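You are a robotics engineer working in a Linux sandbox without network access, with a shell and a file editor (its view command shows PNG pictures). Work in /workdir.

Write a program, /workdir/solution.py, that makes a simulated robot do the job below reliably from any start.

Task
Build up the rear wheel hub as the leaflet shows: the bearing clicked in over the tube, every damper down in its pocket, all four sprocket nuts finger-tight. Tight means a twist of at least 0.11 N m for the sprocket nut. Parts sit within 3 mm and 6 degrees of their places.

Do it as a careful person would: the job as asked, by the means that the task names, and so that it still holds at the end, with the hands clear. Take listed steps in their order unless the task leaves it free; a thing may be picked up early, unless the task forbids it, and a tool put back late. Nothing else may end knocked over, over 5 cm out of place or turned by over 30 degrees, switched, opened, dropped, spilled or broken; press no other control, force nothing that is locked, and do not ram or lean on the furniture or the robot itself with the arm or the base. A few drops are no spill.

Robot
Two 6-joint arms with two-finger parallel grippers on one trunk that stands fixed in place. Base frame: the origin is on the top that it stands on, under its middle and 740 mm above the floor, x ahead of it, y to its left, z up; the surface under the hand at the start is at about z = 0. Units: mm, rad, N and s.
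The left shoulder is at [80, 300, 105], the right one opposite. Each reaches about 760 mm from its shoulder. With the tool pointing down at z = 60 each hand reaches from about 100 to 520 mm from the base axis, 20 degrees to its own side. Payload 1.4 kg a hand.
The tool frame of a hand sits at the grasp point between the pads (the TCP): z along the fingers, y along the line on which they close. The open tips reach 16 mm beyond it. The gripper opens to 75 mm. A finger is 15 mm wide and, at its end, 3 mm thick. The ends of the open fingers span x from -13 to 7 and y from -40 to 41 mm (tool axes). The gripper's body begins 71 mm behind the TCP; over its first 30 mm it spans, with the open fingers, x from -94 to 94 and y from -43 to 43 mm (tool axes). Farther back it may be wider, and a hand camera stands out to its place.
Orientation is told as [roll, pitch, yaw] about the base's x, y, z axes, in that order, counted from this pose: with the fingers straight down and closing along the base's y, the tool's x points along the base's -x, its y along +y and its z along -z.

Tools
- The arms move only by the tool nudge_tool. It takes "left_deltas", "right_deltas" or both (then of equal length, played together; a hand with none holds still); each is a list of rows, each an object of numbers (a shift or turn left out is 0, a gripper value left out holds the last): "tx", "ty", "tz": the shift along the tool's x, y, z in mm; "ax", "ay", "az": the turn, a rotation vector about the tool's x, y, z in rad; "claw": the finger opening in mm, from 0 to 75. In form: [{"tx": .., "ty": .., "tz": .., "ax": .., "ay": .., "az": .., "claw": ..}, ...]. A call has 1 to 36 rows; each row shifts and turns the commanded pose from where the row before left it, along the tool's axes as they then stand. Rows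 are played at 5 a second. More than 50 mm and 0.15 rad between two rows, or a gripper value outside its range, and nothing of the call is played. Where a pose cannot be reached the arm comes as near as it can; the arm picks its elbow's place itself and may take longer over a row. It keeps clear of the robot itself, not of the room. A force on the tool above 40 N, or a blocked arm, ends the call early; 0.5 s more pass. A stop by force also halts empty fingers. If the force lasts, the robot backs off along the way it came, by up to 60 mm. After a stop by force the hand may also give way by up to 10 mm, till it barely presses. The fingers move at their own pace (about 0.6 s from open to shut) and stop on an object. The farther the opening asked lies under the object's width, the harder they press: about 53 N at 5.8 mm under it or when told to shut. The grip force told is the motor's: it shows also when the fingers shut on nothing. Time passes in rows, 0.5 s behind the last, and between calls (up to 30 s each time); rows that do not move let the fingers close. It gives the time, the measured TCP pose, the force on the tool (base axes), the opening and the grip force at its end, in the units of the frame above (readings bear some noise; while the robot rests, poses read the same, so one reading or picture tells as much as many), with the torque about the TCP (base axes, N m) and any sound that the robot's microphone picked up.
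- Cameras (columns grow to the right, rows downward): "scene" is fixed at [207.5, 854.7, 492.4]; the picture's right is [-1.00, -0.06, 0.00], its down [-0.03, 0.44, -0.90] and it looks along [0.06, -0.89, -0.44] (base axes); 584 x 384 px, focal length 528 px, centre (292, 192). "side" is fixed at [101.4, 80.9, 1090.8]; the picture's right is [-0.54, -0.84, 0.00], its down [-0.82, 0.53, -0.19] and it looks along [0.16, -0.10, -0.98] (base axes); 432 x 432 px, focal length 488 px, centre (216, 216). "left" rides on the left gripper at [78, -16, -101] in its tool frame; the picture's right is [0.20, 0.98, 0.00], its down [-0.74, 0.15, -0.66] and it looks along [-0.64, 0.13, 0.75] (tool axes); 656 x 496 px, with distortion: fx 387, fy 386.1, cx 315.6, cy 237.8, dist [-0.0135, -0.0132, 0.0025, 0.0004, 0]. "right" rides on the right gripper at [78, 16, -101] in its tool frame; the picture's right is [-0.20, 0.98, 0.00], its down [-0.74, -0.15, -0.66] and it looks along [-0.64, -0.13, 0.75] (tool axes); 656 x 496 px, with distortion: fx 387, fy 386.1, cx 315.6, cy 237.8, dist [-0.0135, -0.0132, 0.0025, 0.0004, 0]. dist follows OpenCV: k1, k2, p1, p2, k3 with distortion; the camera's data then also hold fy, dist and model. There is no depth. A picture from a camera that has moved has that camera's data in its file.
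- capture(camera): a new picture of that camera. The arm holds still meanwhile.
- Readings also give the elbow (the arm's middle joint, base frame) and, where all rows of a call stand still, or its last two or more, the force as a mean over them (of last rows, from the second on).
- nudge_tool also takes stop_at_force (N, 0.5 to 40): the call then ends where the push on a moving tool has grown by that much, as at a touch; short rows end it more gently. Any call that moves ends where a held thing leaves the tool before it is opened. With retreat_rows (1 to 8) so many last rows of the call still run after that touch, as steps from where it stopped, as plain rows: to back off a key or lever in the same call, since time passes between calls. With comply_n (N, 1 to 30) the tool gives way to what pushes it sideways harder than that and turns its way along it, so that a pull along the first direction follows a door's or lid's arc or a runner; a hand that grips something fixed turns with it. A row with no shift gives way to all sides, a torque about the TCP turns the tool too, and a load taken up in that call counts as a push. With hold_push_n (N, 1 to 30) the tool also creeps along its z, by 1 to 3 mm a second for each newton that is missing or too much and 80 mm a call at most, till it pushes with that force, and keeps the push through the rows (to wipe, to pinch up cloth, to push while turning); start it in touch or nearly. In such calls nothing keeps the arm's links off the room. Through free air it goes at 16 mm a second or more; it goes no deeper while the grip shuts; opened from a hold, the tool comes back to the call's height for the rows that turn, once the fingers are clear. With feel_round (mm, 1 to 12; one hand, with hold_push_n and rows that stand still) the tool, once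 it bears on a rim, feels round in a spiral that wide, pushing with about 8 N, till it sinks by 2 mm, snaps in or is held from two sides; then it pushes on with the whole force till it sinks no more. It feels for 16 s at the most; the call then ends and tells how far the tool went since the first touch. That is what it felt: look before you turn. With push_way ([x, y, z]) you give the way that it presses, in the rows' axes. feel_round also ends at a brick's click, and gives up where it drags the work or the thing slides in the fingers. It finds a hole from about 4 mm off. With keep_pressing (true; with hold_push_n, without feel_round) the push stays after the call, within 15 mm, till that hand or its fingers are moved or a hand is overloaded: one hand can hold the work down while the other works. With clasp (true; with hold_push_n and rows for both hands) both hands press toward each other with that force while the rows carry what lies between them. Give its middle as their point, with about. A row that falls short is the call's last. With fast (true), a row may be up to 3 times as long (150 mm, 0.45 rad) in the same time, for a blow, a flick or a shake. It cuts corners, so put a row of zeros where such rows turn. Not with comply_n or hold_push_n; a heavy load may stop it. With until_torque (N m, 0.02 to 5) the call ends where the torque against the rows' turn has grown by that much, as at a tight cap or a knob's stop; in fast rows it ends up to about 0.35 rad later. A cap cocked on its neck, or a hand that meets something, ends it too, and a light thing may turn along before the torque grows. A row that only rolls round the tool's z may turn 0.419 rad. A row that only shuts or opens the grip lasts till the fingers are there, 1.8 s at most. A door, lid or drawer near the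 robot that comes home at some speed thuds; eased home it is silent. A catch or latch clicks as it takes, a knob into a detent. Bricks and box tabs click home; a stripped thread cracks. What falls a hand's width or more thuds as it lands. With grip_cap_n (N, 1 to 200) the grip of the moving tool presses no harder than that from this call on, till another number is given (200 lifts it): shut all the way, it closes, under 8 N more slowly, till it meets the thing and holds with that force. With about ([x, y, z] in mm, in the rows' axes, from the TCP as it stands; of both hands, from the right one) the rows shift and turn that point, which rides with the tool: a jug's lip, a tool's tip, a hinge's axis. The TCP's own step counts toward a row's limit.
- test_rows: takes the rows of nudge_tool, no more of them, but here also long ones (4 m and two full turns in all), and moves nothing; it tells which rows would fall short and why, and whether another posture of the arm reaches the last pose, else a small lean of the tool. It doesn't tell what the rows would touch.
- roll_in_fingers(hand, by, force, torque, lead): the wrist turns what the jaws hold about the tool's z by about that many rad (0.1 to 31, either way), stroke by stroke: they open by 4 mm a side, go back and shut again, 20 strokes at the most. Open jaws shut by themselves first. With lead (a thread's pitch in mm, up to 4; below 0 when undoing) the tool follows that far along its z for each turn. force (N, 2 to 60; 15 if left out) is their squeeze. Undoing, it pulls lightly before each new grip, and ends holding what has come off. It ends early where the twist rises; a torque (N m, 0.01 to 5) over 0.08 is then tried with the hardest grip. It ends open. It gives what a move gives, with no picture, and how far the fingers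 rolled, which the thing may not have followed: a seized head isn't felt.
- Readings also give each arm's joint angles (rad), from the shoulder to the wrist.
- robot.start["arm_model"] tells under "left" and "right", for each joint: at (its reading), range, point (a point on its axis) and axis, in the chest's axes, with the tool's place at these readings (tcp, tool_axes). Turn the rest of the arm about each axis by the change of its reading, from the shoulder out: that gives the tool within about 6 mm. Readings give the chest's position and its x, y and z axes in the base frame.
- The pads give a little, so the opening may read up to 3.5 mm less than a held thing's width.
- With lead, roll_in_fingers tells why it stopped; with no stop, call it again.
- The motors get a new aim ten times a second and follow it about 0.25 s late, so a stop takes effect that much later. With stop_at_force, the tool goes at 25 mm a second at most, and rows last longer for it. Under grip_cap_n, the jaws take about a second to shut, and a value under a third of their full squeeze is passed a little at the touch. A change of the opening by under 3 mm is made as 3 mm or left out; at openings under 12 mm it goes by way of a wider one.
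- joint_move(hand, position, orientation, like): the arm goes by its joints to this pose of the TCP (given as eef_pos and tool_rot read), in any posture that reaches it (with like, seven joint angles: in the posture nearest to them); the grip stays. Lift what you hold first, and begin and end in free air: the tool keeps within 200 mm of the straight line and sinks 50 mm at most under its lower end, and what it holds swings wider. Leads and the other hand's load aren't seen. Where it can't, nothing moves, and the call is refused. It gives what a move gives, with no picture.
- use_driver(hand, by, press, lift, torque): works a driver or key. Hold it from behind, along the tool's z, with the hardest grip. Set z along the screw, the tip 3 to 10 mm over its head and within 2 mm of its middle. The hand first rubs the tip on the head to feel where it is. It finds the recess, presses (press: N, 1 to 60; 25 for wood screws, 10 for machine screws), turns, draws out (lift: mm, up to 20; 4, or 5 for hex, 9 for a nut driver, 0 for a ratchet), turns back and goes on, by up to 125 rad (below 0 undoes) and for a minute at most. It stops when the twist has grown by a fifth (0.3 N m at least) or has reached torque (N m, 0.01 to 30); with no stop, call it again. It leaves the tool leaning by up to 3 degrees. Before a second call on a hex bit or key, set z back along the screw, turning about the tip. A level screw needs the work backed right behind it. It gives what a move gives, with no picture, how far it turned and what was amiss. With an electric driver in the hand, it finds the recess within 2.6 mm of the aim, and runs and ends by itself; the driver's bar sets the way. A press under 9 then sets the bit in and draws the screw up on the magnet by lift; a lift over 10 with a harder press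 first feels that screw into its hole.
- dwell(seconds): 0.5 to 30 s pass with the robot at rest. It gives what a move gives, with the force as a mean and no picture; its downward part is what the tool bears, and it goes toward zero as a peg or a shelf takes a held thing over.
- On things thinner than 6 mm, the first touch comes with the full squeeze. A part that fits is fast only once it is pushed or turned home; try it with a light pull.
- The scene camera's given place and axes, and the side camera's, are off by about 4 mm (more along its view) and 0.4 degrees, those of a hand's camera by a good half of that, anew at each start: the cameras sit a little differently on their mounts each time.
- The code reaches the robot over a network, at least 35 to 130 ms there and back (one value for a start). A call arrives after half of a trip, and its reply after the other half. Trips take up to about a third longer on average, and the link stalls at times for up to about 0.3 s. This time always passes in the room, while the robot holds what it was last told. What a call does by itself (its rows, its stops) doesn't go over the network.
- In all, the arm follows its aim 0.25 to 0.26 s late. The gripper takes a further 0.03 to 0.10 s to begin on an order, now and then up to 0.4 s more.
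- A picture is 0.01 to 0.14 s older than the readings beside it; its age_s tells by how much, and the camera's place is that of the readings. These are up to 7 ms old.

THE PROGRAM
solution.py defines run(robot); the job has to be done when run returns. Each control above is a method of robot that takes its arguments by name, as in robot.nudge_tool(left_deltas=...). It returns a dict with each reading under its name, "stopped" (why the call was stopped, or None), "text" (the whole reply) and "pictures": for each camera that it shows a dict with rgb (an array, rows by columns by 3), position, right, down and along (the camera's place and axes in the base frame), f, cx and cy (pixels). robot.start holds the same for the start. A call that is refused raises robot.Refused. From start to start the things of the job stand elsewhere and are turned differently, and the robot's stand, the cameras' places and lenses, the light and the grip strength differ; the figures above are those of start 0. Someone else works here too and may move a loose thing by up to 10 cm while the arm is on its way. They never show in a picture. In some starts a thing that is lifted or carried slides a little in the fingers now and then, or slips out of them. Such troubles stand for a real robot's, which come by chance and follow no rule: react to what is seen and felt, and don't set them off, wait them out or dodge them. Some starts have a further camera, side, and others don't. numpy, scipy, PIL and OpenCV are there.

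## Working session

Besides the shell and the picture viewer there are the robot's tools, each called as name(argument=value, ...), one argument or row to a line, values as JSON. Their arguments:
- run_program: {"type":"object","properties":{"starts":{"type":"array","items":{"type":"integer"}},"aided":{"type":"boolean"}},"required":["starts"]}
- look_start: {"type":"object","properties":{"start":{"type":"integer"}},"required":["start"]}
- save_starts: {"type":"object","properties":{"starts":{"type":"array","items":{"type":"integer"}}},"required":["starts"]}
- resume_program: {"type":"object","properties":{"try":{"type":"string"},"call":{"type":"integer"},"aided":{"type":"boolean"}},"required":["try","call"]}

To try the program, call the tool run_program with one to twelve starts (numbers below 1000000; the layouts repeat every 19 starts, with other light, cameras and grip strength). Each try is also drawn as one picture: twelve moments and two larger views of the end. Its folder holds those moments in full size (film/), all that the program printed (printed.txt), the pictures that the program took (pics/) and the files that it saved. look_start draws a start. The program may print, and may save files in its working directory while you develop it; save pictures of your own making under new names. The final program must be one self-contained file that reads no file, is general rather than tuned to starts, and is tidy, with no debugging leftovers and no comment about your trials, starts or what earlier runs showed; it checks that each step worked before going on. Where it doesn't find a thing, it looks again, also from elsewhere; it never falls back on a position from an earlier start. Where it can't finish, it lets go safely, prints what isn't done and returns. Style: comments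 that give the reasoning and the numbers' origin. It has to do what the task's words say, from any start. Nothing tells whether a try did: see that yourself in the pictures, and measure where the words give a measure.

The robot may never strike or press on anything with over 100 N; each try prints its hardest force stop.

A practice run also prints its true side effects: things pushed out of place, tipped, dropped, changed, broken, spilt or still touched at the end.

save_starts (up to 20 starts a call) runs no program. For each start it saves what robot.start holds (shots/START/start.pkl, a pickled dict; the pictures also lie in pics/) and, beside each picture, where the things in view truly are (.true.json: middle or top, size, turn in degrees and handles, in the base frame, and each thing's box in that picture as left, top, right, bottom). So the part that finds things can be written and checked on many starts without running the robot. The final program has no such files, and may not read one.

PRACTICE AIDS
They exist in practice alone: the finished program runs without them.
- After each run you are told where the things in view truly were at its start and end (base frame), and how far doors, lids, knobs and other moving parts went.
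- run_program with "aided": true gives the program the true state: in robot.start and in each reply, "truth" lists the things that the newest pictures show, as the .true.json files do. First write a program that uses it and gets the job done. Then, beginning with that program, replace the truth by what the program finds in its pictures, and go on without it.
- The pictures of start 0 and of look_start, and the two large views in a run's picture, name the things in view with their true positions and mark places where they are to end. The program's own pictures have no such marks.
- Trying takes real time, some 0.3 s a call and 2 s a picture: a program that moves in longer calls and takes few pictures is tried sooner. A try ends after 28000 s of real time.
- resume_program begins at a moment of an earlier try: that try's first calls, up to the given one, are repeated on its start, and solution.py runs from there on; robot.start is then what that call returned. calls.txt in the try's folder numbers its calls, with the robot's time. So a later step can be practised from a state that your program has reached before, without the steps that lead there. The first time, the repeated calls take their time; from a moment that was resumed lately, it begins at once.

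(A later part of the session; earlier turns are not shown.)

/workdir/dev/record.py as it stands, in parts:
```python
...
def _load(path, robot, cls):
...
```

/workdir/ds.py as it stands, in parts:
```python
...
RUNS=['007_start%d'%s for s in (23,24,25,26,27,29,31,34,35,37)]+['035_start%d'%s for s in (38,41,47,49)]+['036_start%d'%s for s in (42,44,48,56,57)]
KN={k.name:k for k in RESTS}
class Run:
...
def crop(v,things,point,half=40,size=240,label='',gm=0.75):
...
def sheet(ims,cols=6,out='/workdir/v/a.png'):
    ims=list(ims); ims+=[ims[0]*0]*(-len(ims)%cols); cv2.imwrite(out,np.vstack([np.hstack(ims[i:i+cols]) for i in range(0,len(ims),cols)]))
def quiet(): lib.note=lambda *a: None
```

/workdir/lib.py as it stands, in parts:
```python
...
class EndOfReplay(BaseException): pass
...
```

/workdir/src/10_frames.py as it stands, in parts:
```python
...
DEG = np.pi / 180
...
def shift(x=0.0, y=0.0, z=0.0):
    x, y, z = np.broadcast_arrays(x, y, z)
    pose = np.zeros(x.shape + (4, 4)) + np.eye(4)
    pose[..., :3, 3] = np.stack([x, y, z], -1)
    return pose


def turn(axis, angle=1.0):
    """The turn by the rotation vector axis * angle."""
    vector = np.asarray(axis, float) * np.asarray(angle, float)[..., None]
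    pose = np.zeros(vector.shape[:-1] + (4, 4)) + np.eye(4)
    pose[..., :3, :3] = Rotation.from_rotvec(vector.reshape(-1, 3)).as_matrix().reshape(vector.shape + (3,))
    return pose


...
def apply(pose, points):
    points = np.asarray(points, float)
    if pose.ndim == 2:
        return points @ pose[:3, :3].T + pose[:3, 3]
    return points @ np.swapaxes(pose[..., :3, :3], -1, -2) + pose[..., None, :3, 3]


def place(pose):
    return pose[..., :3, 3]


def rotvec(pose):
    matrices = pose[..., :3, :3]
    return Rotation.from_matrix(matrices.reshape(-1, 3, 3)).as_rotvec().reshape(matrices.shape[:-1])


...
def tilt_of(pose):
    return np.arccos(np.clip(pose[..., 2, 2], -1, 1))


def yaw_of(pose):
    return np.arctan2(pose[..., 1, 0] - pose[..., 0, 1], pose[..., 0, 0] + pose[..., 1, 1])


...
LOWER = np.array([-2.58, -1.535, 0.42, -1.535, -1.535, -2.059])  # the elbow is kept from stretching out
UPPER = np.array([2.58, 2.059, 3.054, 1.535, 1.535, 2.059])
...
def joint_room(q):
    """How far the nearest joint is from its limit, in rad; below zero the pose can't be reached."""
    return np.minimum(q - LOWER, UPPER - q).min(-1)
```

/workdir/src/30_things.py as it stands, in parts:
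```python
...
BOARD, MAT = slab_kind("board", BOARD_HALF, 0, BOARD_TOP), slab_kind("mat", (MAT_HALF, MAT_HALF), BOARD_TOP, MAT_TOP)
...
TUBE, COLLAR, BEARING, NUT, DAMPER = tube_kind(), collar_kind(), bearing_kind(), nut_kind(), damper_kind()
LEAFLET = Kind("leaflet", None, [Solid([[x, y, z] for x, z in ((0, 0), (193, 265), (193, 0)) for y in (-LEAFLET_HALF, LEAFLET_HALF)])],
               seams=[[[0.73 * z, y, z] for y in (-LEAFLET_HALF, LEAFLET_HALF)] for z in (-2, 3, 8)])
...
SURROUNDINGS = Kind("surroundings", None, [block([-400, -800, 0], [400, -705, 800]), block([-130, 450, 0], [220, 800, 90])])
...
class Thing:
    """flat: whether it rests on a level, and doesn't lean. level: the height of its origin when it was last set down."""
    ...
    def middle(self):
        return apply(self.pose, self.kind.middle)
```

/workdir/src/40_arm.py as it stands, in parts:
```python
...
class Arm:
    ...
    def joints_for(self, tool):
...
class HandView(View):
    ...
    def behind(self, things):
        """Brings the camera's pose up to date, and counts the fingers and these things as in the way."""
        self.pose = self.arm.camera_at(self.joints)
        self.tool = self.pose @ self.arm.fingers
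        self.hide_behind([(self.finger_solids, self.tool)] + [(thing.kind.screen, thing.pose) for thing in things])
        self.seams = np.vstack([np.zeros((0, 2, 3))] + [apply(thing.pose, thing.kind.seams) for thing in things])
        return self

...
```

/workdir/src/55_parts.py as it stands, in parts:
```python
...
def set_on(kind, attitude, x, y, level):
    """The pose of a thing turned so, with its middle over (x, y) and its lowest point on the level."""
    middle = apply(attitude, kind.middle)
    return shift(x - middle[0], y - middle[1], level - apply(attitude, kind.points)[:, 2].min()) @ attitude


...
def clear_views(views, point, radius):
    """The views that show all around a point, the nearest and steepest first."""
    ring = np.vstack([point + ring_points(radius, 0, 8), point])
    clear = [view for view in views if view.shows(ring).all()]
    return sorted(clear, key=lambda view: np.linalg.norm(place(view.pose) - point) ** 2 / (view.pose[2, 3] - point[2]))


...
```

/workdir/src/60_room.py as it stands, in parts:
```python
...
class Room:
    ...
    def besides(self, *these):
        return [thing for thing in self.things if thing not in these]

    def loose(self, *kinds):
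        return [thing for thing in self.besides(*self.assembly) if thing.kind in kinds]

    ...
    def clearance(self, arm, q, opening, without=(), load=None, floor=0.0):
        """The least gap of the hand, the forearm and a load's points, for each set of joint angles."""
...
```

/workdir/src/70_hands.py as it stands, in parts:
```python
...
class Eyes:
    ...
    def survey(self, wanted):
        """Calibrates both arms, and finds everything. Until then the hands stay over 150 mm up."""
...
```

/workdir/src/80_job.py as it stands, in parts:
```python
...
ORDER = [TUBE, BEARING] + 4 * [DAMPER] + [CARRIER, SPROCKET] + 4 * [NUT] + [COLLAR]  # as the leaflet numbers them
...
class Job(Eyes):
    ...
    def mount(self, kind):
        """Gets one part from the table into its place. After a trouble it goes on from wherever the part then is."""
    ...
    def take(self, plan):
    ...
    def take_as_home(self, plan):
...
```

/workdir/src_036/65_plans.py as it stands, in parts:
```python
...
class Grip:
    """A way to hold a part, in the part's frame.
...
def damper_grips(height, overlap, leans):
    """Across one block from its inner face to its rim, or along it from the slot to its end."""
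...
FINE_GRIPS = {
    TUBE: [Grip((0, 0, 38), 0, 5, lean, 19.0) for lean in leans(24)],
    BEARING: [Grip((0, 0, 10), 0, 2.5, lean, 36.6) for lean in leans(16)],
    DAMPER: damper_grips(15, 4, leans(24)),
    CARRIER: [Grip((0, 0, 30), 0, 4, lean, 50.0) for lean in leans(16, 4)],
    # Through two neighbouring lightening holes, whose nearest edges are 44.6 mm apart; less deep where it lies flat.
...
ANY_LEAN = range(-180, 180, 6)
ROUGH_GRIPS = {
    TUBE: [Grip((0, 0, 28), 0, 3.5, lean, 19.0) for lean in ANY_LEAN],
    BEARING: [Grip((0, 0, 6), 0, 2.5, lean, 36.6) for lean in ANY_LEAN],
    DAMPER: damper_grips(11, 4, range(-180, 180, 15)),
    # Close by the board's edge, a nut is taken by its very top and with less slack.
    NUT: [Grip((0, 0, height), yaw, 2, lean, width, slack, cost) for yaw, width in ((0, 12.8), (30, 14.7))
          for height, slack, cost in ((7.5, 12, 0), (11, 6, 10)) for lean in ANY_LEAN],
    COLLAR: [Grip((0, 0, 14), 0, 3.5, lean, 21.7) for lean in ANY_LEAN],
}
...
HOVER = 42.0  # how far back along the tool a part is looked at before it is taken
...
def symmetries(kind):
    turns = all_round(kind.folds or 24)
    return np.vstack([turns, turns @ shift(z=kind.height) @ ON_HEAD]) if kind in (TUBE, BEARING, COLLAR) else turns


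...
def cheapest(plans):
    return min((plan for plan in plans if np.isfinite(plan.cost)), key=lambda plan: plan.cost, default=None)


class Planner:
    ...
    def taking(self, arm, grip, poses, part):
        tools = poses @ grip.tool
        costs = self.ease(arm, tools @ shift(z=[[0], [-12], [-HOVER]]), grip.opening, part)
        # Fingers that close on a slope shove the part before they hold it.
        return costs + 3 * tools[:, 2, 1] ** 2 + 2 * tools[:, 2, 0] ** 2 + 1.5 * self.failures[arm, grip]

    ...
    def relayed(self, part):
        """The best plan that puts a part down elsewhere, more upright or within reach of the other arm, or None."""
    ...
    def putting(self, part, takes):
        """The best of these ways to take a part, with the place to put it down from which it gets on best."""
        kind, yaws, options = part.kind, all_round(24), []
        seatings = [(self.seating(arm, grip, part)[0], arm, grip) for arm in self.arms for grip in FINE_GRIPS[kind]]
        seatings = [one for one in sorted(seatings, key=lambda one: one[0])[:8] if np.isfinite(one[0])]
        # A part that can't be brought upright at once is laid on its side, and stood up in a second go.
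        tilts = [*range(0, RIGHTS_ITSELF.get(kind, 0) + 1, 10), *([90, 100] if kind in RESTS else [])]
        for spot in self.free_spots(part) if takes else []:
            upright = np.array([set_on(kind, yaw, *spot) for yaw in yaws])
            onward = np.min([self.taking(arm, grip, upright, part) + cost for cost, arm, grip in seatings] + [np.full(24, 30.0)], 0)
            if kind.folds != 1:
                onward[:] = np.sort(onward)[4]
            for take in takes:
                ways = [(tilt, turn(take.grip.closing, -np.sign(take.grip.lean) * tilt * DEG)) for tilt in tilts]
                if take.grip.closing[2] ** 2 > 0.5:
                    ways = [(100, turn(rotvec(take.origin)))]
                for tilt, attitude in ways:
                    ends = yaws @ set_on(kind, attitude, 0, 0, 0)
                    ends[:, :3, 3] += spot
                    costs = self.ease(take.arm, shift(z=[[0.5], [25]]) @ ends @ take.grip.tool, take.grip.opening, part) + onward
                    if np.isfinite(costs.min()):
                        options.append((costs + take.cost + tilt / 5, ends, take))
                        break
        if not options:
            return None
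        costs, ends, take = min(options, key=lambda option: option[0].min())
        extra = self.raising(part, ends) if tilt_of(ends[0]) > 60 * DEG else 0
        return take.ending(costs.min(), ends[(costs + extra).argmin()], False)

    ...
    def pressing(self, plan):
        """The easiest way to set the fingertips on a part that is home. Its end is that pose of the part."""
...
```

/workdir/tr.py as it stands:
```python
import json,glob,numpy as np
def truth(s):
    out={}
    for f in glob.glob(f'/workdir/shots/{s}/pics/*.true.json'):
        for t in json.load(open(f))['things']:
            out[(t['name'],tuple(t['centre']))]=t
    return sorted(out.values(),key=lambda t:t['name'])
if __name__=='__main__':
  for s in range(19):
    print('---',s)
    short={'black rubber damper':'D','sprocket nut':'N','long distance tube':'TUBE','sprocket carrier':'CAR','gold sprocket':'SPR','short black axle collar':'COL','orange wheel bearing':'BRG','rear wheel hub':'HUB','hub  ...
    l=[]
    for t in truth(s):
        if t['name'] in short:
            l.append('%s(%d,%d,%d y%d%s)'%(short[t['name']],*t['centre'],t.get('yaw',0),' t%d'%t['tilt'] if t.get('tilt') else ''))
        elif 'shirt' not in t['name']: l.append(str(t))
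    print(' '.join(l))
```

```bash
cd /workdir && cat > t6.py <<'E'
from ds import *
import sys
quiet(); cv2.setNumThreads(1)
def show(p):
    if not p: return '-'
    part=p.part; T=part.pose@p.symmetry@p.grip.tool
    return '%s%d c%.1f pt%d'%(p.arm.name[0],round(p.grip.lean/DEG),p.cost,180-tilt_of(T)/DEG)+('' if p.seats else ' -> %s t%d'%(apply(p.end,part.kind.middle).round()[:2].astype(int),tilt_of(p.end)/DEG))
def bench(name):
    r=Run(name); r.room.things+=[Thing(KN[n],p,f) for n,p,f in pickle.load(open(f'/workdir/runs/{name}/parts2.pkl','rb'))]
    if LEAFLET in r.L and r.L[LEAFLET] not in r.room.things: r.room.things.append(r.L[LEAFLET])
    return r
if __name__=='__main__':
  for name in RUNS[int(sys.argv[1])::2] if sys.argv[1].isdigit() else sys.argv[1:]:
    r=bench(name); room=r.room; arms=[r.arms['right'],r.arms['left']]; J=Job.__new__(Job); J.room=room; J.arms=arms; J.planner=P=Planner(room,arms)
    print('==',name,r.start%19,place(room.base.pose).round(),flush=True); easy=[]
    for kind in ORDER:
        if not room.loose(kind): print('  no',kind.name); continue
        t=time.time(); d=cheapest(filter(None,map(P.direct,room.loose(kind)))); out=show(d); plain=d and d.cost<=11
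        for k in range(4):
            if d and d.cost<=11: break
            q=cheapest(filter(None,[d]+[P.relayed(p) for p in room.loose(kind)]))
            if q: out+=' | %s t%d relay '%(q.part.middle.round()[:2].astype(int),tilt_of(q.part.pose)/DEG)+show(q)
            if not q or q.seats: d=q; break
            part=q.part; part.pose=set_on(kind,turn(Z,yaw_of(q.end)) if tilt_of(q.end)<.9 else turn(rotvec(q.end)),*apply(q.end,kind.middle)[:2],apply(q.end,kind.points)[:,2].min())
            d=cheapest(filter(None,map(P.direct,room.loose(kind)))); out+=' | then '+show(d)
        if d and kind is not NUT and not P.pressing(d): out+=' NO PRESS'; plain=False
        if plain: easy.append('%s:%.0f'%(kind.name[:2],d.cost))
        else: print('  ',kind.name,out,'%.0fs'%(time.time()-t),'' if d else 'FAIL %s'%[(p.middle.round(),int(tilt_of(p.pose)/DEG)) for p in room.loose(kind)],flush=True)
        if d: room.assembly.append(d.part); J.take_as_home(d)
        else: room.things.remove(room.loose(kind)[0])
    print('   ',*easy)
E
(python3 t6.py 0 > v/c0.txt 2>&1 &) ; python3 t6.py 1 > v/c1.txt 2>&1; sleep 20; cat v/c0.txt v/c1.txt
```

```text
== 007_start23 4 [317. -88.  14.]
   tube - | [180 -44] t89 relay l78 c25.8 pt12 -> [150 -60] t89 | then - | [150 -60] t89 relay l48 c7.1 pt42 -> [250 200] t0 | then l-16 c2.6 pt15 12s 
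   nut - 2s FAIL [(array([508.,  37.,   6.]), 179)]
    be:2 da:2 da:2 da:3 da:4 ca:2 sp:4 nu:3 nu:6 nu:9 co:2
== 007_start25 6 [321.  51.  14.]
   nut - | [505 -28] t100 relay r-30 c30.9 pt31 -> [ 330 -100] t100 | then - | [ 330 -100] t100 relay r-66 c16.6 pt34 -> [ 330 -100] t20 | then r-16 c7.0 pt15 6s 
    tu:2 be:3 da:2 da:2 da:3 da:5 ca:2 sp:3 nu:4 nu:4 nu:6 co:3
== 007_start27 8 [267. -40.  14.]
    tu:2 be:2 da:2 da:2 da:2 da:3 ca:2 sp:3 nu:3 nu:3 nu:3 nu:4 co:4
== 007_start31 12 [314.  69.  14.]
   nut - | [197  36] t0 relay l6 c4.4 pt5 -> [150 120] t0 | then l0 c2.5 pt0 3s 
    tu:2 be:3 da:2 da:3 da:4 da:6 ca:1 sp:3 nu:3 nu:7 nu:9 co:3
== 007_start35 16 [265. -43.  14.]
   tube - | [ 126 -107] t89 relay r54 c8.8 pt36 -> [ 330 -200] t9 | then r-8 c1.7 pt8 4s 
    be:3 da:2 da:3 da:3 da:3 ca:2 sp:3 nu:3 nu:3 nu:3 nu:5 co:2
== 035_start38 0 [325.  11.  14.]
    tu:2 be:3 da:2 da:2 da:4 da:6 ca:2 sp:3 nu:3 nu:6 nu:6 nu:9 co:3
== 035_start47 9 [314.  13.  14.]
   nut - | [ 117 -196] t0 relay r0 c8.9 pt0 -> [150 -60] t0 | then r-12 c6.7 pt12 3s 
    tu:2 be:3 da:2 da:2 da:3 da:3 ca:2 sp:3 nu:3 nu:4 nu:5 co:3
== 036_start42 4 [318. -86.  14.]
   tube - | [181 -43] t89 relay l78 c25.8 pt12 -> [170 -60] t89 | then - | [170 -60] t90 relay l48 c7.1 pt42 -> [250 200] t0 | then l-16 c2.6 pt15 10s 
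   nut - 2s FAIL [(array([508.,  40.,   6.]), 179)]
    be:2 da:2 da:2 da:3 da:4 ca:2 sp:4 nu:3 nu:5 nu:9 co:2
== 036_start48 10 [311. 158.  14.]
   damper - | [491 106] t37 relay l-45 c5.6 pt7 -> [290 -20] t0 | then l0 c2.1 pt0 2s 
   nut - | [ 205 -210] t99 relay r-72 c14.5 pt27 -> [250   0] t20 | then l0 c2.5 pt0 7s 
   nut - | [503 207] t99 relay l-114 c31.8 pt14 -> [150  60] t90 | then - | [150  60] t89 relay r42 c7.8 pt48 -> [250 -60] t0 | then l0 c2.7 pt0 7s 
    tu:2 be:3 da:2 da:5 da:5 ca:1 sp:2 nu:2 nu:3 co:3
== 036_start57 0 [324.  11.  14.]
   damper - | [459  36] t0 relay r-16 c4.8 pt16 -> [ 330 -200] t0 | then r-8 c2.8 pt8 3s 
    tu:2 be:3 da:2 da:2 da:3 ca:2 sp:3 nu:4 nu:6 nu:6 nu:10 co:3
== 007_start24 5 [311.   7.  14.]
   damper - | [ 490 -192] t34 relay r-45 c6.0 pt10 -> [ 390 -260] t0 | then r-8 c2.5 pt8 2s 
   nut - | [288 -96] t0 relay r12 c8.1 pt12 -> [150 -60] t0 | then r-12 c5.6 pt12 4s 
    tu:2 be:3 da:2 da:3 da:3 ca:2 sp:3 nu:3 nu:3 nu:5 co:3
== 007_start26 7 [309.   9.  14.]
   tube - | [ 176 -160] t89 relay r-54 c6.1 pt36 -> [ 370 -140] t0 | then r-8 c1.8 pt8 4s 
    be:3 da:2 da:2 da:3 da:3 ca:2 sp:3 nu:2 nu:3 nu:4 nu:8 co:3
== 007_start29 10 [309. 157.  14.]
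   damper - | [488 106] t36 relay l-45 c5.7 pt8 -> [290 -20] t0 | then l0 c2.1 pt0 2s 
   nut - | [ 199 -210] t100 relay r6 c25.8 pt11 -> [150   0] t100 | then - | [150   0] t100 relay r60 c12.8 pt40 -> [250   0] t19 | then l0 c2.5 pt0 13s 
   nut - | [501 207] t100 relay l-114 c31.5 pt13 -> [150  60] t90 | then - | [150  60] t89 relay r42 c7.8 pt48 -> [250 -60] t0 | then l0 c2.7 pt0 7s 
    tu:2 be:3 da:2 da:5 da:5 ca:1 sp:3 nu:2 nu:3 co:3
== 007_start34 15 [302. -38.  14.]
    tu:2 be:2 da:2 da:2 da:3 da:7 ca:2 sp:3 nu:2 nu:2 nu:3 nu:5 co:2
== 007_start37 18 [327.  55.  14.]
   damper - 0s FAIL [(array([511.,  -0.,  18.]), 58)]
   nut - | [392 -88] t0 relay r-6 c7.7 pt5 -> [150   0] t0 | then l-8 c5.8 pt8 2s 
   collar - | [ 196 -235] t90 relay r-60 c9.3 pt30 -> [150  60] t9 | then l-8 c2.3 pt8 3s 
    tu:2 be:3 da:3 da:3 da:4 ca:2 sp:3 nu:5 nu:6 nu:8
== 035_start41 3 [315.  58.  14.]
    tu:3 be:3 da:2 da:3 da:4 da:4 ca:2 sp:3 nu:4 nu:5 nu:5 nu:8 co:3
== 035_start49 11 [314.  57.  14.]
    tu:2 be:4 da:2 da:3 da:4 da:6 ca:2 sp:3 nu:3 nu:3 nu:6 nu:7 co:3
== 036_start44 6 [322.  49.  14.]
   nut - | [505 -28] t100 relay r-18 c30.6 pt20 -> [150  60] t100 | then - | [150  60] t100 relay r66 c16.0 pt34 -> [ 270 -100] t20 | then l-12 c6.1 pt12 7s 
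    tu:2 be:3 da:2 da:2 da:3 da:3 ca:2 sp:3 nu:4 nu:4 nu:7 co:3
== 036_start56 18 [326.  57.  14.]
   damper - | [509   2] t53 relay l-75 c13.7 pt21 -> [ 310 -100] t20 | then l-8 c3.1 pt7 2s 
   collar - | [ 195 -234] t90 relay r-60 c9.7 pt30 -> [150  60] t9 | then l-8 c2.3 pt8 4s 
    tu:2 be:3 da:3 da:3 da:4 ca:2 sp:3 nu:5 nu:7 nu:8 nu:9
```

```bash
cd /workdir && python3 - <<'E'
from t6 import *
for L in range(19):
    T=layout_truth(L); b=[t for t in T if 'board' in t['name']][0]['centre']; lf=[t for t in T if 'leaflet' in t['name']]
    print(L,'board',b[:2],'n',sum(NAMES.get(t['name']) in KN for t in T),[(NAMES[t['name']][:3],int(t['centre'][0]),int(t['centre'][1]),round(t['tilt'])) for t in T if NAMES.get(t['name']) in KN and (t['tilt']>5 or t['centre'][0]>b[0]+125 or t['centre'][0]<135)])
for name,kind in (('007_start23',NUT),('007_start37',DAMPER)):
    r=bench(name); room=r.room; arms=[r.arms['right'],r.arms['left']]; P=Planner(room,arms)
    part=max(room.loose(kind),key=lambda p:p.middle[0]); print(name,part.middle,r.L[LEAFLET].pose[:2,3],r.board.pose[:2,3])
    for arm in arms:
        print(arm.name,[(round(g.lean/DEG),round(c,1)) for g in FINE_GRIPS[kind]+ROUGH_GRIPS[kind] for c in [P.taking(arm,g,part.pose@symmetries(kind),part).min()] if np.isfinite(c)])
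E
```

```text
0 board [350.0, 10.0] n 11 [('dam', 478, -142, 0)]
1 board [350.0, 60.0] n 11 [('dam', 256, -323, 25)]
2 board [350.0, 60.0] n 11 [('bea', 127, -122, 0), ('nut', 119, -3, 0)]
3 board [350.0, 60.0] n 10 [('nut', 124, -184, 0), ('nut', 477, -292, 0)]
4 board [350.0, -90.0] n 9 [('dam', 478, -393, 0), ('dam', 444, -476, 24), ('tub', 179, -45, 90), ('bea', 109, -122, 0)]
5 board [350.0, 10.0] n 11 [('dam', 495, -188, 35), ('dam', 375, -375, 22), ('bea', 119, -36, 0), ('nut', 484, -334, 0)]
6 board [350.0, 60.0] n 11 [('nut', 499, -14, 101), ('nut', 504, -184, 0)]
7 board [350.0, 10.0] n 11 [('dam', 480, -290, 0), ('tub', 185, -161, 90), ('bea', 198, -20, 21), ('nut', 103, -39, 0)]
8 board [300.0, -40.0] n 11 [('dam', 428, -89, 0), ('dam', 234, -415, 19), ('nut', 133, -64, 0)]
9 board [350.0, 10.0] n 11 [('nut', 481, 105, 0), ('nut', 115, -198, 0), ('nut', 487, -384, 0)]
10 board [350.0, 160.0] n 11 [('dam', 495, 107, 36), ('dam', 283, -222, 16), ('bea', 198, -41, 21), ('nut', 506, 208, 101), ('nut', 204, -209, 97)]
11 board [350.0, 60.0] n 11 [('dam', 499, -248, 23), ('bea', 101, 24, 0), ('nut', 479, -58, 0), ('nut', 123, -73, 0)]
12 board [350.0, 60.0] n 9 [('bea', 199, -140, 22), ('nut', 499, -330, 0)]
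13 board [350.0, 60.0] n 11 [('dam', 480, -66, 0), ('dam', 453, -331, 14), ('bea', 129, -28, 0), ('nut', 500, 26, 0)]
14 board [350.0, 60.0] n 11 [('bea', 201, -163, 24), ('nut', 477, 121, 0)]
15 board [350.0, -40.0] n 11 [('dam', 505, -356, 19), ('dam', 274, -430, 18)]
16 board [300.0, -40.0] n 11 [('dam', 249, -426, 22), ('dam', 439, -432, 0), ('tub', 127, -103, 90), ('bea', 89, -64, 0), ('nut', 120, 7, 0), ('nut', 454, -285, 0)]
17 board [350.0, 60.0] n 11 [('dam', 359, -327, 25), ('nut', 483, -108, 0), ('nut', 499, -157, 0)]
18 board [350.0, 60.0] n 11 [('dam', 498, 6, 52), ('dam', 270, -319, 30), ('col', 186, -231, 90)]
007_start23 [507.8   36.58   6.36] [ 524.48 -133.6 ] [352.08 -87.5 ]
right []
left [(162, np.float64(2.4))]
007_start37 [510.87  -0.08  18.21] [540.  56.] [361.57  54.88]
right []
left []
```

```bash
cd /workdir && python3 - <<'E'
from t6 import *
ims=[]
for name in ('007_start37','036_start56'):
    r=bench(name); room=r.room; arms=[r.arms['right'],r.arms['left']]; P=Planner(room,arms)
    part=max(room.loose(DAMPER),key=lambda p:p.middle[0]); print(name,part.middle,part.pose.round(2))
    G=damper_grips(11,4,range(-180,180,5))
    for arm in arms:
        for i,g in enumerate(G):
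            tool=part.pose@g.tool
            if tool[2,2]>-.34: continue
            st=tool@shift(z=np.array([0,-12,-HOVER])); q=arm.joints_for(st); jr=joint_room(q); 
            if jr.min()<-.05: continue
            gaps=room.clearance(arm,q,g.opening,[part])
            if gaps.min()>-4: print(arm.name[0],i//72,round(g.lean/DEG),'tilt',int(180-tilt_of(tool)/DEG),'room',jr.round(2),np.minimum(q-LOWER,UPPER-q).argmin(1),'gaps',gaps.round(1),'slope',tool[2,1].round(2))
    for v in clear_views([v.behind(room.besides(part)) for v in r.survey()],part.middle,10)[:3]: ims.append(crop(v,[part],part.middle,50,300))
for name in ('007_start23','036_start42'):
    r=bench(name); room=r.room; part=max(room.loose(NUT),key=lambda p:p.middle[0])
    for v in clear_views([v.behind(room.besides(part)) for v in r.survey()],part.middle,5)[:2]: ims.append(crop(v,[],part.middle,25,300))
sheet(ims,5)
E
```

```text
007_start37 [510.87  -0.08  18.21] [[  0.49   0.25   0.84 483.9 ]
 [ -0.19   0.97  -0.17   8.88]
 [ -0.85  -0.07   0.52  45.36]
 [  0.     0.     0.     1.  ]]
l 4 -85 tilt 26 room [0.68 0.69 0.63] [2 3 3] gaps [-0.3  1.3 12.4] slope -0.07
l 4 -80 tilt 21 room [0.45 0.46 0.43] [2 2 3] gaps [-0.7  8.2 24.3] slope -0.07
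l 4 -75 tilt 16 room [ 0.09  0.08 -0.01] [2 2 2] gaps [ 6.6  9.1 34.7] slope -0.07
l 6 -85 tilt 26 room [0.52 0.54 0.56] [2 2 3] gaps [-2.4  1.7 15.6] slope -0.07
l 6 -80 tilt 21 room [0.24 0.25 0.25] [2 2 2] gaps [ 1.4  8.4 27.4] slope -0.07
036_start56 [508.65   1.83  19.3 ] [[  0.56   0.23   0.79 479.36]
 [ -0.2    0.97  -0.14  10.85]
 [ -0.8   -0.08   0.59  43.93]
 [  0.     0.     0.     1.  ]]
r 6 -80 tilt 26 room [0.34 0.32 0.22] [2 3 3] gaps [-3.8  1.2 14.7] slope -0.08
l 4 -80 tilt 26 room [0.68 0.68 0.63] [2 3 3] gaps [-1.7  2.9 13.9] slope -0.08
l 4 -75 tilt 21 room [0.46 0.46 0.42] [2 2 3] gaps [ 0.7  8.9 25.7] slope -0.08
l 4 -70 tilt 16 room [0.1  0.09 0.  ] [2 2 2] gaps [ 7.5 10.4 35. ] slope -0.08
l 6 -75 tilt 21 room [0.24 0.24 0.24] [2 2 2] gaps [ 1.7  9.7 29. ] slope -0.08
```

View /workdir/v/a.png

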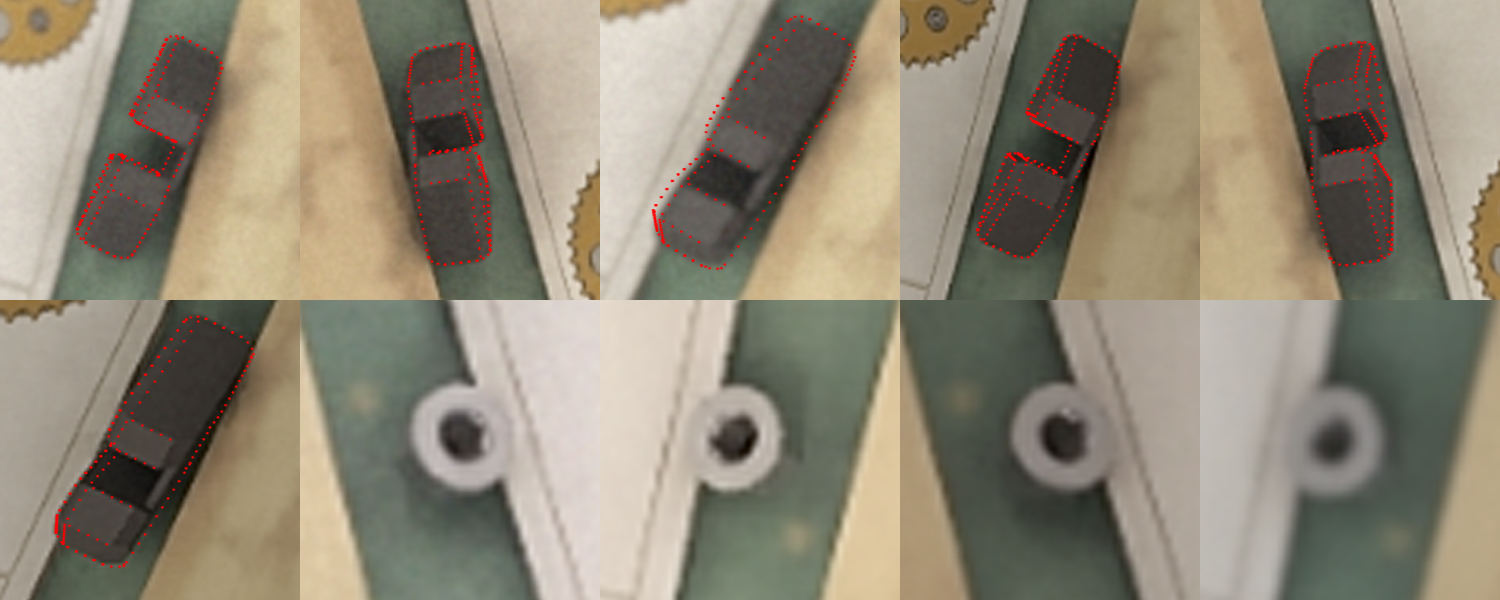

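```bash
cd /workdir && cat > ed.py <<'E'
def sub(f,a,b,n=1):
    f='/workdir/src/'+[x for x in __import__('os').listdir('/workdir/src') if x.startswith(f)][0]
    s=open(f).read(); assert s.count(a)>=1,(f,a); assert n==0 or s.count(a)==n,(f,a,s.count(a)); open(f,'w').write(s.replace(a,b))
def between(f,a,b,new):
    f='/workdir/src/'+[x for x in __import__('os').listdir('/workdir/src') if x.startswith(f)][0]
    s=open(f).read(); assert s.count(a)==1,(f,a,s.count(a)); i=s.index(a); j=s.index(b,i) if b else len(s); open(f,'w').write(s[:i]+new+s[j:])
E
python3 - <<'E'
from ed import *
sub('65','damper_grips(11, 4, range(-180, 180, 15))','damper_grips(11, 4, ANY_LEAN)')
between('65','''    # Close by the board's edge, a nut''','''    COLLAR: [Grip((0, 0, 14)''','''    # The pads may meet a nut's flats (12.8) or its flange (17). Close by the board's edge it is taken by its very top.
    NUT: [Grip((0, 0, height), yaw, 2, lean, 15.5, slack, cost) for yaw in (0, 30)
          for height, slack, cost in ((7.5, 10, 0), (11, 5, 10)) for lean in ANY_LEAN],
''')
sub('65','''                if take.grip.closing[2] ** 2 > 0.5:
                    ways = [(100, turn(rotvec(take.origin)))]
                for tilt, attitude in ways:
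''','''                # The last resort is to shift it as it lies.
                for tilt, attitude in (ways if take.grip.closing[2] ** 2 < 0.5 else []) + [(130, turn(rotvec(take.origin)))]:
''')
E
(python3 t6.py 007_start23 007_start37 036_start48 036_start44 > v/c0.txt 2>&1 &) ; python3 t6.py 036_start42 036_start56 007_start29 007_start25 007_start24 > v/c1.txt 2>&1; sleep 10; cat v/c0.txt v/c1.txt
```

```text
== 007_start23 4 [317. -88.  14.]
   tube - | [180 -44] t89 relay l78 c25.8 pt12 -> [150 -60] t89 | then - | [150 -60] t89 relay l48 c7.1 pt42 -> [250 200] t0 | then l-16 c2.6 pt15 11s 
   nut - | [508  37] t179 relay l162 c49.2 pt17 -> [150   0] t179 | then - | [150   0] t179 relay l-156 c48.7 pt24 -> [150   0] t179 | then - | [150   0] t179 relay l-156 c48.6 pt24 -> [150   0] t179 | then - | [150   0] t179 relay l-156 c48.6 pt24 -> [150   0] t179 | then - 12s FAIL [(array([150.,   0.,   6.]), 179)]
    be:2 da:2 da:2 da:3 da:4 ca:2 sp:4 nu:3 nu:6 nu:9 co:2
== 007_start37 18 [327.  55.  14.]
   damper - | [511   0] t58 relay l-78 c14.2 pt19 -> [150   0] t29 | then l0 c2.4 pt0 2s 
   nut - | [392 -88] t0 relay r-6 c7.7 pt5 -> [150   0] t0 | then l-8 c5.8 pt8 3s 
   collar - | [ 196 -235] t90 relay r-60 c9.3 pt30 -> [150  60] t9 | then l-8 c2.3 pt8 4s 
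    tu:2 be:3 da:3 da:3 da:4 ca:2 sp:3 nu:5 nu:6 nu:8
== 036_start48 10 [311. 158.  14.]
   damper - | [491 106] t37 relay l-48 c5.7 pt10 -> [290 -20] t0 | then l0 c2.1 pt0 2s 
   nut - | [ 205 -210] t99 relay r-72 c14.5 pt27 -> [250   0] t20 | then l0 c2.5 pt0 4s 
   nut - | [503 207] t99 relay l-114 c31.8 pt14 -> [150  60] t90 | then - | [150  60] t89 relay r42 c7.8 pt48 -> [250 -60] t0 | then l0 c2.7 pt0 6s 
    tu:2 be:3 da:2 da:5 da:5 ca:1 sp:2 nu:2 nu:3 co:3
== 036_start44 6 [322.  49.  14.]
   nut - | [505 -28] t100 relay r-18 c36.6 pt20 -> [150  60] t100 | then - | [150  60] t100 relay r66 c16.0 pt34 -> [ 270 -100] t20 | then l-12 c6.1 pt12 5s 
    tu:2 be:3 da:2 da:2 da:3 da:3 ca:2 sp:3 nu:4 nu:4 nu:7 co:3
== 036_start42 4 [318. -86.  14.]
   tube - | [181 -43] t89 relay l78 c25.8 pt12 -> [170 -60] t89 | then - | [170 -60] t90 relay l48 c7.1 pt42 -> [250 200] t0 | then l-16 c2.6 pt15 12s 
   nut - | [508  40] t179 relay l162 c49.3 pt17 -> [150   0] t179 | then - | [150   0] t179 relay l-156 c48.8 pt23 -> [150   0] t179 | then - | [150   0] t179 relay l-156 c48.7 pt23 -> [150   0] t179 | then - | [150   0] t179 relay l-156 c48.7 pt23 -> [150   0] t179 | then - 12s FAIL [(array([150.,   0.,   6.]), 179)]
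    be:2 da:2 da:2 da:3 da:4 ca:2 sp:4 nu:3 nu:5 nu:9 co:2
== 036_start56 18 [326.  57.  14.]
   damper - | [509   2] t53 relay l-72 c12.3 pt18 -> [ 310 -100] t20 | then l-8 c3.1 pt7 1s 
   collar - | [ 195 -234] t90 relay r-60 c9.7 pt30 -> [150  60] t9 | then l-8 c2.3 pt8 3s 
    tu:2 be:3 da:3 da:3 da:4 ca:2 sp:3 nu:5 nu:7 nu:8 nu:9
== 007_start29 10 [309. 157.  14.]
   damper - | [488 106] t36 relay l-48 c5.8 pt11 -> [290 -20] t0 | then l0 c2.1 pt0 2s 
   nut - | [501 207] t100 relay l-114 c31.4 pt13 -> [150  60] t90 | then - | [150  60] t89 relay r42 c7.7 pt48 -> [250 -60] t0 | then l0 c2.6 pt0 10s 
   nut - | [ 199 -210] t100 relay r6 c31.9 pt11 -> [150   0] t100 | then - | [150   0] t100 relay r60 c12.8 pt40 -> [250   0] t19 | then l0 c2.6 pt0 6s 
    tu:2 be:3 da:2 da:5 da:5 ca:1 sp:3 nu:2 nu:3 co:3
== 007_start25 6 [321.  51.  14.]
   nut - | [505 -28] t100 relay r-30 c36.9 pt31 -> [ 330 -100] t100 | then - | [ 330 -100] t100 relay r-66 c16.6 pt34 -> [ 330 -100] t20 | then r-16 c7.0 pt15 4s 
    tu:2 be:3 da:2 da:2 da:3 da:5 ca:2 sp:3 nu:4 nu:4 nu:6 co:3
== 007_start24 5 [311.   7.  14.]
   damper - | [ 490 -192] t34 relay r-42 c6.0 pt7 -> [ 390 -260] t0 | then r-8 c2.5 pt8 1s 
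   nut - | [288 -96] t0 relay r12 c8.1 pt12 -> [150 -60] t0 | then r-12 c5.6 pt12 3s 
    tu:2 be:3 da:2 da:3 da:3 ca:2 sp:3 nu:3 nu:3 nu:5 co:3
```

```bash
cd /workdir && python3 - <<'E'
from ed import *
between('65','''    # The pads may meet a nut's flats''','''    COLLAR: [Grip((0, 0, 14)''','''    # The pads may meet a nut's flats (12.8) or its flange (17). Close by the board's edge it is taken by its very top.
    NUT: [Grip((0, 0, 3.5 if abs(lean) > 125 else height), yaw, 2, lean, 15.5, slack, cost) for yaw in (0, 30)
          for height, slack, cost in ((7.5, 10, 0), (11, 5, 10)) for lean in ANY_LEAN],
''')
E
python3 - <<'E'
from t6 import *
r=bench('036_start42'); room=r.room; arms=[r.arms['right'],r.arms['left']]; P=Planner(room,arms); kind=NUT
part=max(room.loose(kind),key=lambda p:p.middle[0])
for k in range(4):
    for arm in arms:
        print(arm.name,sorted({(round(g.lean/DEG),round(float(c),1)) for g in ROUGH_GRIPS[kind][:60] for c in [P.taking(arm,g,part.pose@symmetries(kind),part).min()] if np.isfinite(c)}))
    q=P.relayed(part); print(show(q))
    part.pose=set_on(kind,turn(Z,yaw_of(q.end)) if tilt_of(q.end)<.9 else turn(rotvec(q.end)),*apply(q.end,kind.middle)[:2],apply(q.end,kind.points)[:,2].min())
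    if tilt_of(part.pose)<.1: break
E
```

```text
right [(144, 1.8), (150, 1.6)]
left [(144, 1.8), (150, 1.4), (156, 1.2), (162, 1.2)]
l144 c65.1 pt35 -> [250 200] t100
right [(-150, 2.6), (-144, 2.2), (-138, 1.8), (-132, 1.6), (-126, 1.4)]
left [(-150, 2.9), (-144, 2.3), (-138, 2.0), (-132, 1.6), (-126, 1.4), (-120, 1.2), (-114, 1.0), (-108, 0.9), (-102, 0.8), (-96, 0.9), (-90, 1.0), (-84, 1.2), (-78, 1.4), (-72, 1.8), (102, 1.6), (108, 1.3), (114, 1.3), (120, 1.3), (126, 1.4), (132, 1.6), (138, 1.8), (144, 2.1)]
l-72 c39.8 pt28 -> [ 270 -240] t20
```

```bash
cd /workdir && cat > t31.py <<'E'
# lenient replay of a recorded run from a checkpoint, synced by captures
from ds import *
import sys,lib
cv2.setNumThreads(1)
class Lenient(Replay):
    def __getattr__(s,name):
        def call(**kw):
            if name=='test_rows': return {'text':'every row is in reach'}
            while s.n+1<len(s.calls) and s.calls[s.n+1][0]=='test_rows': s.n+=1
            if name=='capture':
                while s.n+1<len(s.calls) and s.calls[s.n+1][0]!='capture': s.n+=1
                if s.n+1>=len(s.calls) or s.calls[s.n+1][1]!=kw: raise EndOfReplay(s.n)
                s.n+=1; return s.calls[s.n][2]
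            if s.n+1>=len(s.calls): raise EndOfReplay(s.n)
            if s.calls[s.n+1][0]=='nudge_tool': s.n+=1; return s.calls[s.n][2]
            return dict(next(c[2] for c in s.calls[s.n::-1] if c[0]=='nudge_tool'),stopped=None,text='')
        return call
def job_at(name,ckname,R):
    job=lib._load(f'/workdir/runs/{name}/{ckname}.ck',R,Job); room=job.room
    if not isinstance(room.mat,Thing):
        room.mat=Thing(MAT,shift(*place(room.mat)[:2])@turn(Z,yaw_of(room.board.pose))); room.things+=[room.mat,Thing(SURROUNDINGS,room.board.pose)]
    return job
if __name__=='__main__':
  name=sys.argv[1]; R=Lenient(name)
  def note(*a):
    if str(a[0])=='view': return
    if str(a[0])=='TROUBLE': print(R.n,*a); raise EndOfReplay(R.n)
    print(R.n,*[round(x,2) if isinstance(x,float) else x for x in a],flush=True)
  lib.note=note; np.set_printoptions(legacy='1.25',precision=1)
  for c in sys.argv[2:]:
    if not os.path.exists(f'/workdir/runs/{name}/{c}.ck'): continue
    job=job_at(name,c,R)
    try: job.mount(job.to_do[0])
    except EndOfReplay as e: print('END',e)
E
for r in 036_start57 036_start44; do (python3 t31.py $r survey left12 left11 left10 left9 left8 left7 left6 left5 left4 left3 left2 left1 > v/rp_$r.txt 2>&1 &); done; sleep 100; grep -v "base\|stroke\|trim\|press\|onward" v/rp_036_start57.txt | cut -c1-150 | grep -v "nut depth" | head -120
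```

```text
32 PLAN tube [226.  52.  33.] 0 right lean -8 cost 2.33 True [ 0.  0. 78.]
35   see tube (116, 0.82, True, array([-0.4,  0.1, -0. ,  1.9,  1.6, -0.2]), 'z', 11.064861107830376)
38   took tube 17.1 [ 0.   0.1  0.1 -0.6  0.3  0.1]
40   held tube 0.75 95 0.73 [-0.6 -0.   0.1  0.9 -0.2 -0.2] 17.1
43   held tube 0.76 102 0.76 [-0.1  0.3  0.   0.1  0.   0. ] 17.1
45   held tube 0.72 109 0.78 [-0.   0.4 -0.   0.2 -0.   0. ] 17.1
47   held tube 0.74 84 0.77 [ 0.   0.7 -0.   0.5  0.1 -0. ] 17.1
47    by ray [-0.8 -1.   1.9]
47    stands [-0.7  0.5 14.9 -1.7 -0.8 -0.7] lag 5.41 [3.1, 4.1, 11.0]
49   held tube 0.74 83 0.76 [ 0.   0.6 -0.   0.8  0.   0.1] 17.1
49    by ray [-0.1 -0.1  0.2]
49    stands [-1.   1.1 14.2 -3.4 -1.8 -0.7] lag 5.25 [-2.4, -4.2, 5.7]
51   held tube 0.74 81 0.76 [-0.2  0.1  0.   0.1  0.2  0. ] 17.1
51    stands [-1.4  1.4 15.  -0.9  0.  -7.3] lag 1.6 [0.1, 1.8, 0.8]
53   held tube 0.74 71 0.8 [ 0.   0.8 -0.   0.6  0.   0. ] 17.1
53    stands [ -2.    1.8  15.   -1.   -0.4 -19.7] lag 0.59 [2.0, 2.4, 0.5]
67   felt 1.13 right 0
69 PLAN bearing [158.  15.   6.] 0 right lean -8 cost 2.79 True [ 0.  0. 72.]
72   see bearing (247, 0.82, True, array([ 0.3, -0. ,  0. ,  0.6,  1.8,  0.2]), 'z', 0.6173947410830952)
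78   took bearing 35.4 [-0.1  0.1 -0.2 -0.2 -0.6 -0.6]
80   held bearing 0.82 297 0.82 [ 0.4 -0.8 -0.1  1.3 -0.3 -0.2] 35.4
83   held bearing 0.55 161 0.63 [ 0.3 -0.2 -0.   0.2  0.2  0.2] 35.4
85   held bearing 0.6 194 0.68 [ 0.   0.1 -0.  -0.1 -0.   0. ] 35.4
87   held bearing 0.64 195 0.73 [ 0.2 -0.  -0.  -0.  -0.   0. ] 35.1
87    stands [-0.2 -0.1  0.1  0.6  0.2 -4.6] lag 3.49 [4.0, 4.8, 6.7]
91   seated bearing 0.69 188 0.77 high 0.96 tilt 0.58 [-0.   0.1]
99   felt 0.76 right 0
102   seated bearing 0.78 203 0.78 high -0.53 tilt 0.18 [ 0.2 -0.1]
102 PLAN damper [ 345. -271.   23.] 0 right lean -8 cost 2.32 True [ -0. -38.  80.]
105    other (-135, 0.22) (-38, 0.31, 90)
105   see damper (-135, 0.22, True, array([ 0.2,  0.5,  8.7, -5.7,  0.8, -1.7]), 'z', 11.27247036616157)
105 TROUBLE the damper isn't where it was
END 105
141 PLAN damper [ 365. -211.   23.] 0 right lean -8 cost 2.32 True [ -0. -38.  80.]
144   see damper (202, 0.67, True, array([ 0.2, -0.2,  0.2,  0.3,  2.5, -0.2]), 'z', 12.986648038391277)
148   took damper 29.0 [-0.1  0.2 -0.2 -5.2 -1.6 36.8]
149   wide 0.17 -64 0.32 -> 0.3 49 0.46
149   held damper 0.17 -64 0.32 [-0.8 -1.   0.8 -3.3 -3.2 -1.1] 29.0
149 TROUBLE the damper doesn't show in the fingers
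END 149
170 PLAN damper [ 486. -144.   21.] 0 right lean -8 cost 3.51 True [ 0. 38. 80.]
173   see damper (190, 0.7, True, array([-0.2, -0. ,  0.4,  0.4,  2.1,  1.5]), 'z', 12.851508123107205)
180   took damper 29.0 [-0.1  0.1  0.   0.6  0.3 -0.2]
182   held damper 0.61 175 0.68 [ 0.2  0.1 -0.4 -2.4 -0.2  1.1] 29.0
185   held damper 0.7 183 0.69 [ 0.1 -0.2  0.1 -0.3 -0.1  0.3] 29.0
187   held damper 0.65 150 0.64 [-0.1 -0.1  0.  -0.1 -0.   0.2] 29.0
189   held damper 0.63 117 0.62 [-0.2 -0.1 -0.  -0.1 -0.   0.2] 29.0
189    stands [ 0.3  0.1 -0.   2.1  0.9 -9.1] lag -0.53 [4.9, 6.4, 1.9]
203   felt 0.84 left -4
205 PLAN damper [459.  36.  21.] 0 right lean -16 cost 4.83 False [ 330. -200.   22.]
210   see damper (256, 0.75, True, array([-0. ,  0.4,  0.1, -0.7,  2.2,  0.6]), 'z', 11.533910218092824)
216   took damper 28.4 [ 0.1 -0.1  0.1  0.3 -0.  -0.2]
218   held damper 0.61 223 0.67 [-0.1 -1.8  0.2 -1.9 -1.2  1.9] 28.4
224 PLAN damper [ 330. -200.   22.] 0 right lean -8 cost 2.78 True [38.  0. 80.]
227    other (-73, 0.19) None
227   see damper (-73, 0.19, True, array([ 0. ,  0.2,  1.9,  4. , -9.4, -0. ]), 'z', 11.974371520783066)
227 TROUBLE the damper isn't where it was
END 227
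254 PLAN carrier [290. 171.  33.] 0 left lean -12 cost 2.32 True [ 0.  0. 89.]
259   see carrier 0.78 130.76 [ 0.  -0.1 -0.1  1.2 -0.2  0.2]
262   took carrier 49.6 [-0.2  0.1  0.1 -0.7 -0.3 -0.2]
264   held carrier 0.76 434 0.79 [ 0.  -0.2  0.  -0.2  0.2  0.2] 49.6
267   held carrier 0.73 391 0.75 [ 0.1  0.  -0.  -0.   0.   0.1] 49.6
269   held carrier 0.74 392 0.75 [-0.1  0.  -0.   0.   0.   0. ] 49.6
271   held carrier 0.74 400 0.76 [ 0. -0.  0. -0. -0.  0.] 49.6
271    stands [-0.   0.5  0.1  0.2 -0.5 -6.6] lag -0.7 [3.9, -4.2, -0.7]
273   held carrier 0.76 397 0.76 [-0.  -0.1 -0.  -0.  -0.   0. ] 49.6
273    stands [ -0.1   0.4   0.   -0.1  -0.1 -13.4] lag 1.1 [3.1, -4.4, 4.7]
277   seated carrier 0.84 408 0.78 high 0.42 tilt 0.33 [-0.1 -0.1]
277 PLAN sprocket [403. 282.  29.] 0 left lean -8 cost 3.03 True [ 0.  0. 44.]
280   see sprocket 0.95 146.05 [ 0.   0.1 -0.1  0.1 -1.8 -0.8]
284   took sprocket 47.8 [ 0.1  0.1 -0.  -0.1 -0.2  0.4]
286   held sprocket 0.83 230 0.77 [ 0.5  3.  -0.   0.4  0.1  1.9] 47.3
289   held sprocket 0.85 257 0.81 [-0.1 -0.   0.  -0.4  0.1  0.5] 47.3
291   held sprocket 0.91 269 0.84 [ 0.  -0.  -0.  -0.2  0.1  0.2] 47.3
293   held sprocket 0.89 273 0.84 [-0.1 -0.1  0.  -0.1  0.   0.1] 47.3
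293    stands [-0.1  0.1 -0.1  0.7 -1.6  0.4] lag 5.96 [2.9, -1.3, 8.8]
295   held sprocket 0.91 278 0.85 [-0.  0. -0. -0.  0.  0.] 47.3
295    stands [ 0.   0.3 -0.5  0.6 -2.1  0.2] lag 6.04 [-1.9, 2.6, 3.0]
297   held sprocket 0.88 271 0.84 [-0.  -0.   0.  -0.  -0.   0.1] 47.3
297    stands [ 0.3  0.5  0.3  0.4  0.3 -5.2] lag 2.28 [1.9, -2.8, -0.8]
299   held sprocket 0.83 199 0.85 [ 0.  -0.1  0.   0.   0.   0. ] 47.3
299    stands [  0.1   0.3   0.1   0.7   0.1 -15.4] lag 2.83 [-1.9, 0.8, -1.1]
303   seated sprocket 0.87 220 0.79 high 0.01 tilt 0.28 [0.2 0.4]
303 PLAN nut [ 398. -130.   19.] 0 right lean -4 cost 3.65 True [ 32. -32.  48.]
308   see nut (52, 0.66, True, array([-0.3, -0.2,  0. ,  0.2,  1.9, -0.2]), 'z', 12.298816356253834)
316   took nut 13.9 [ 0.1  0.2 -0.1  0.6 -0.3 -0.1]
318   held nut 0.58 38 0.62 [-0.1 -0.1 -0.5  0.6 -0.2  0.1] 13.9
321   held nut 0.61 46 0.66 [ 0.1  0.5 -0.3  0.1 -0.1  0. ] 13.9
323   held nut 0.62 47 0.67 [-0.   0.4 -0.2  0.   0.   0. ] 13.9
325   held nut 0.65 52 0.71 [ 0.2  1.  -0.7  0.  -0.   0. ] 13.9
325    stands [-0.5 -0.8  0.8 -0.2  0.  -5. ] lag 2.8 [0.7, 0.6, 6.4]
327    turned [-0.2  0.  -5.7] lag 3.74
329    pulled [-0.4 -0.2 -5.3] lag -2.72
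364   tighten 0.12 free 0.05 along 0.83 15.9
366   tighten 0.13 free 0.05 along 1.66 15.9
368   tighten 0.21 free 0.05 along 1.76 15.7
370   tighten 0.16 free 0.05 along 1.99 15.7
372   tighten 0.1 free 0.05 along 1.92 15.7
374   tighten -0.09 free 0.05 along 1.42 15.4
376   tighten 0.06 free 0.05 along 1.46 15.4
382   tighten 0.21 free 0.05 along 1.2 11.9
384   tighten 0.33 free 0.05 along 1.84 12.2
388 PLAN nut [ 205. -105.    7.] 0 left lean -12 cost 5.91 True [-32. -32.  48.]
393   see nut (81, 0.82, True, array([ 0.4, -0.3,  1.8,  1.1, -0.2, -0.8]), 'z', 0.2698727709171892)
402   took nut 15.7 [-0.4  0.4 -0.5  0.4 -0.3 -0.3]
404   held nut 0.61 74 0.75 [ 0.1 -0.7  1.2 -0.3  0.3 -0.2] 15.7
407   held nut 0.61 46 0.62 [-0.1  0.3  1.4  0.1  0.1 -0.1] 15.7
409   held nut 0.56 58 0.68 [-0.1 -0.4 -0.3 -0.8  0.1  0. ] 15.7
411   held nut 0.73 79 0.77 [ 0.2  0.1 -0.7  0.7  0.1  0. ] 15.7
411    stands [ 0.3 -0.5 -1.7  2.1  1.6 -6.9] lag 1.51 [3.1, -3.2, 8.0]
413    turned [ 1.  -1.  -6.8] lag 3.65
415    pulled [ 0.5 -0.5 -6. ] lag -2.21
432 TROUBLE stopped in row 11 (left hand): the held thing left the tool; the commanded pose is now the measured one
END 432
462 PLAN nut [ 447. -206.   19.] 0 right lean -12 cost 6.55 True [32. 32. 48.]
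467   see nut (61, 0.71, True, array([ 0.2, -0.2, 12.6, -0.3,  4.1, -0.3]), 'z', 11.901833015182499)
472   took nut 13.9 [ 0.1  0.1  0.4  0.1 -0.6  0.7]
474   held nut 0.61 39 0.64 [-0.1  0.5 -0.7  0.3 -0.1  0.2] 13.9
477   held nut 0.81 62 0.78 [-0.1  0.2  0.5 -0.2 -0.  -0. ] 13.9
```

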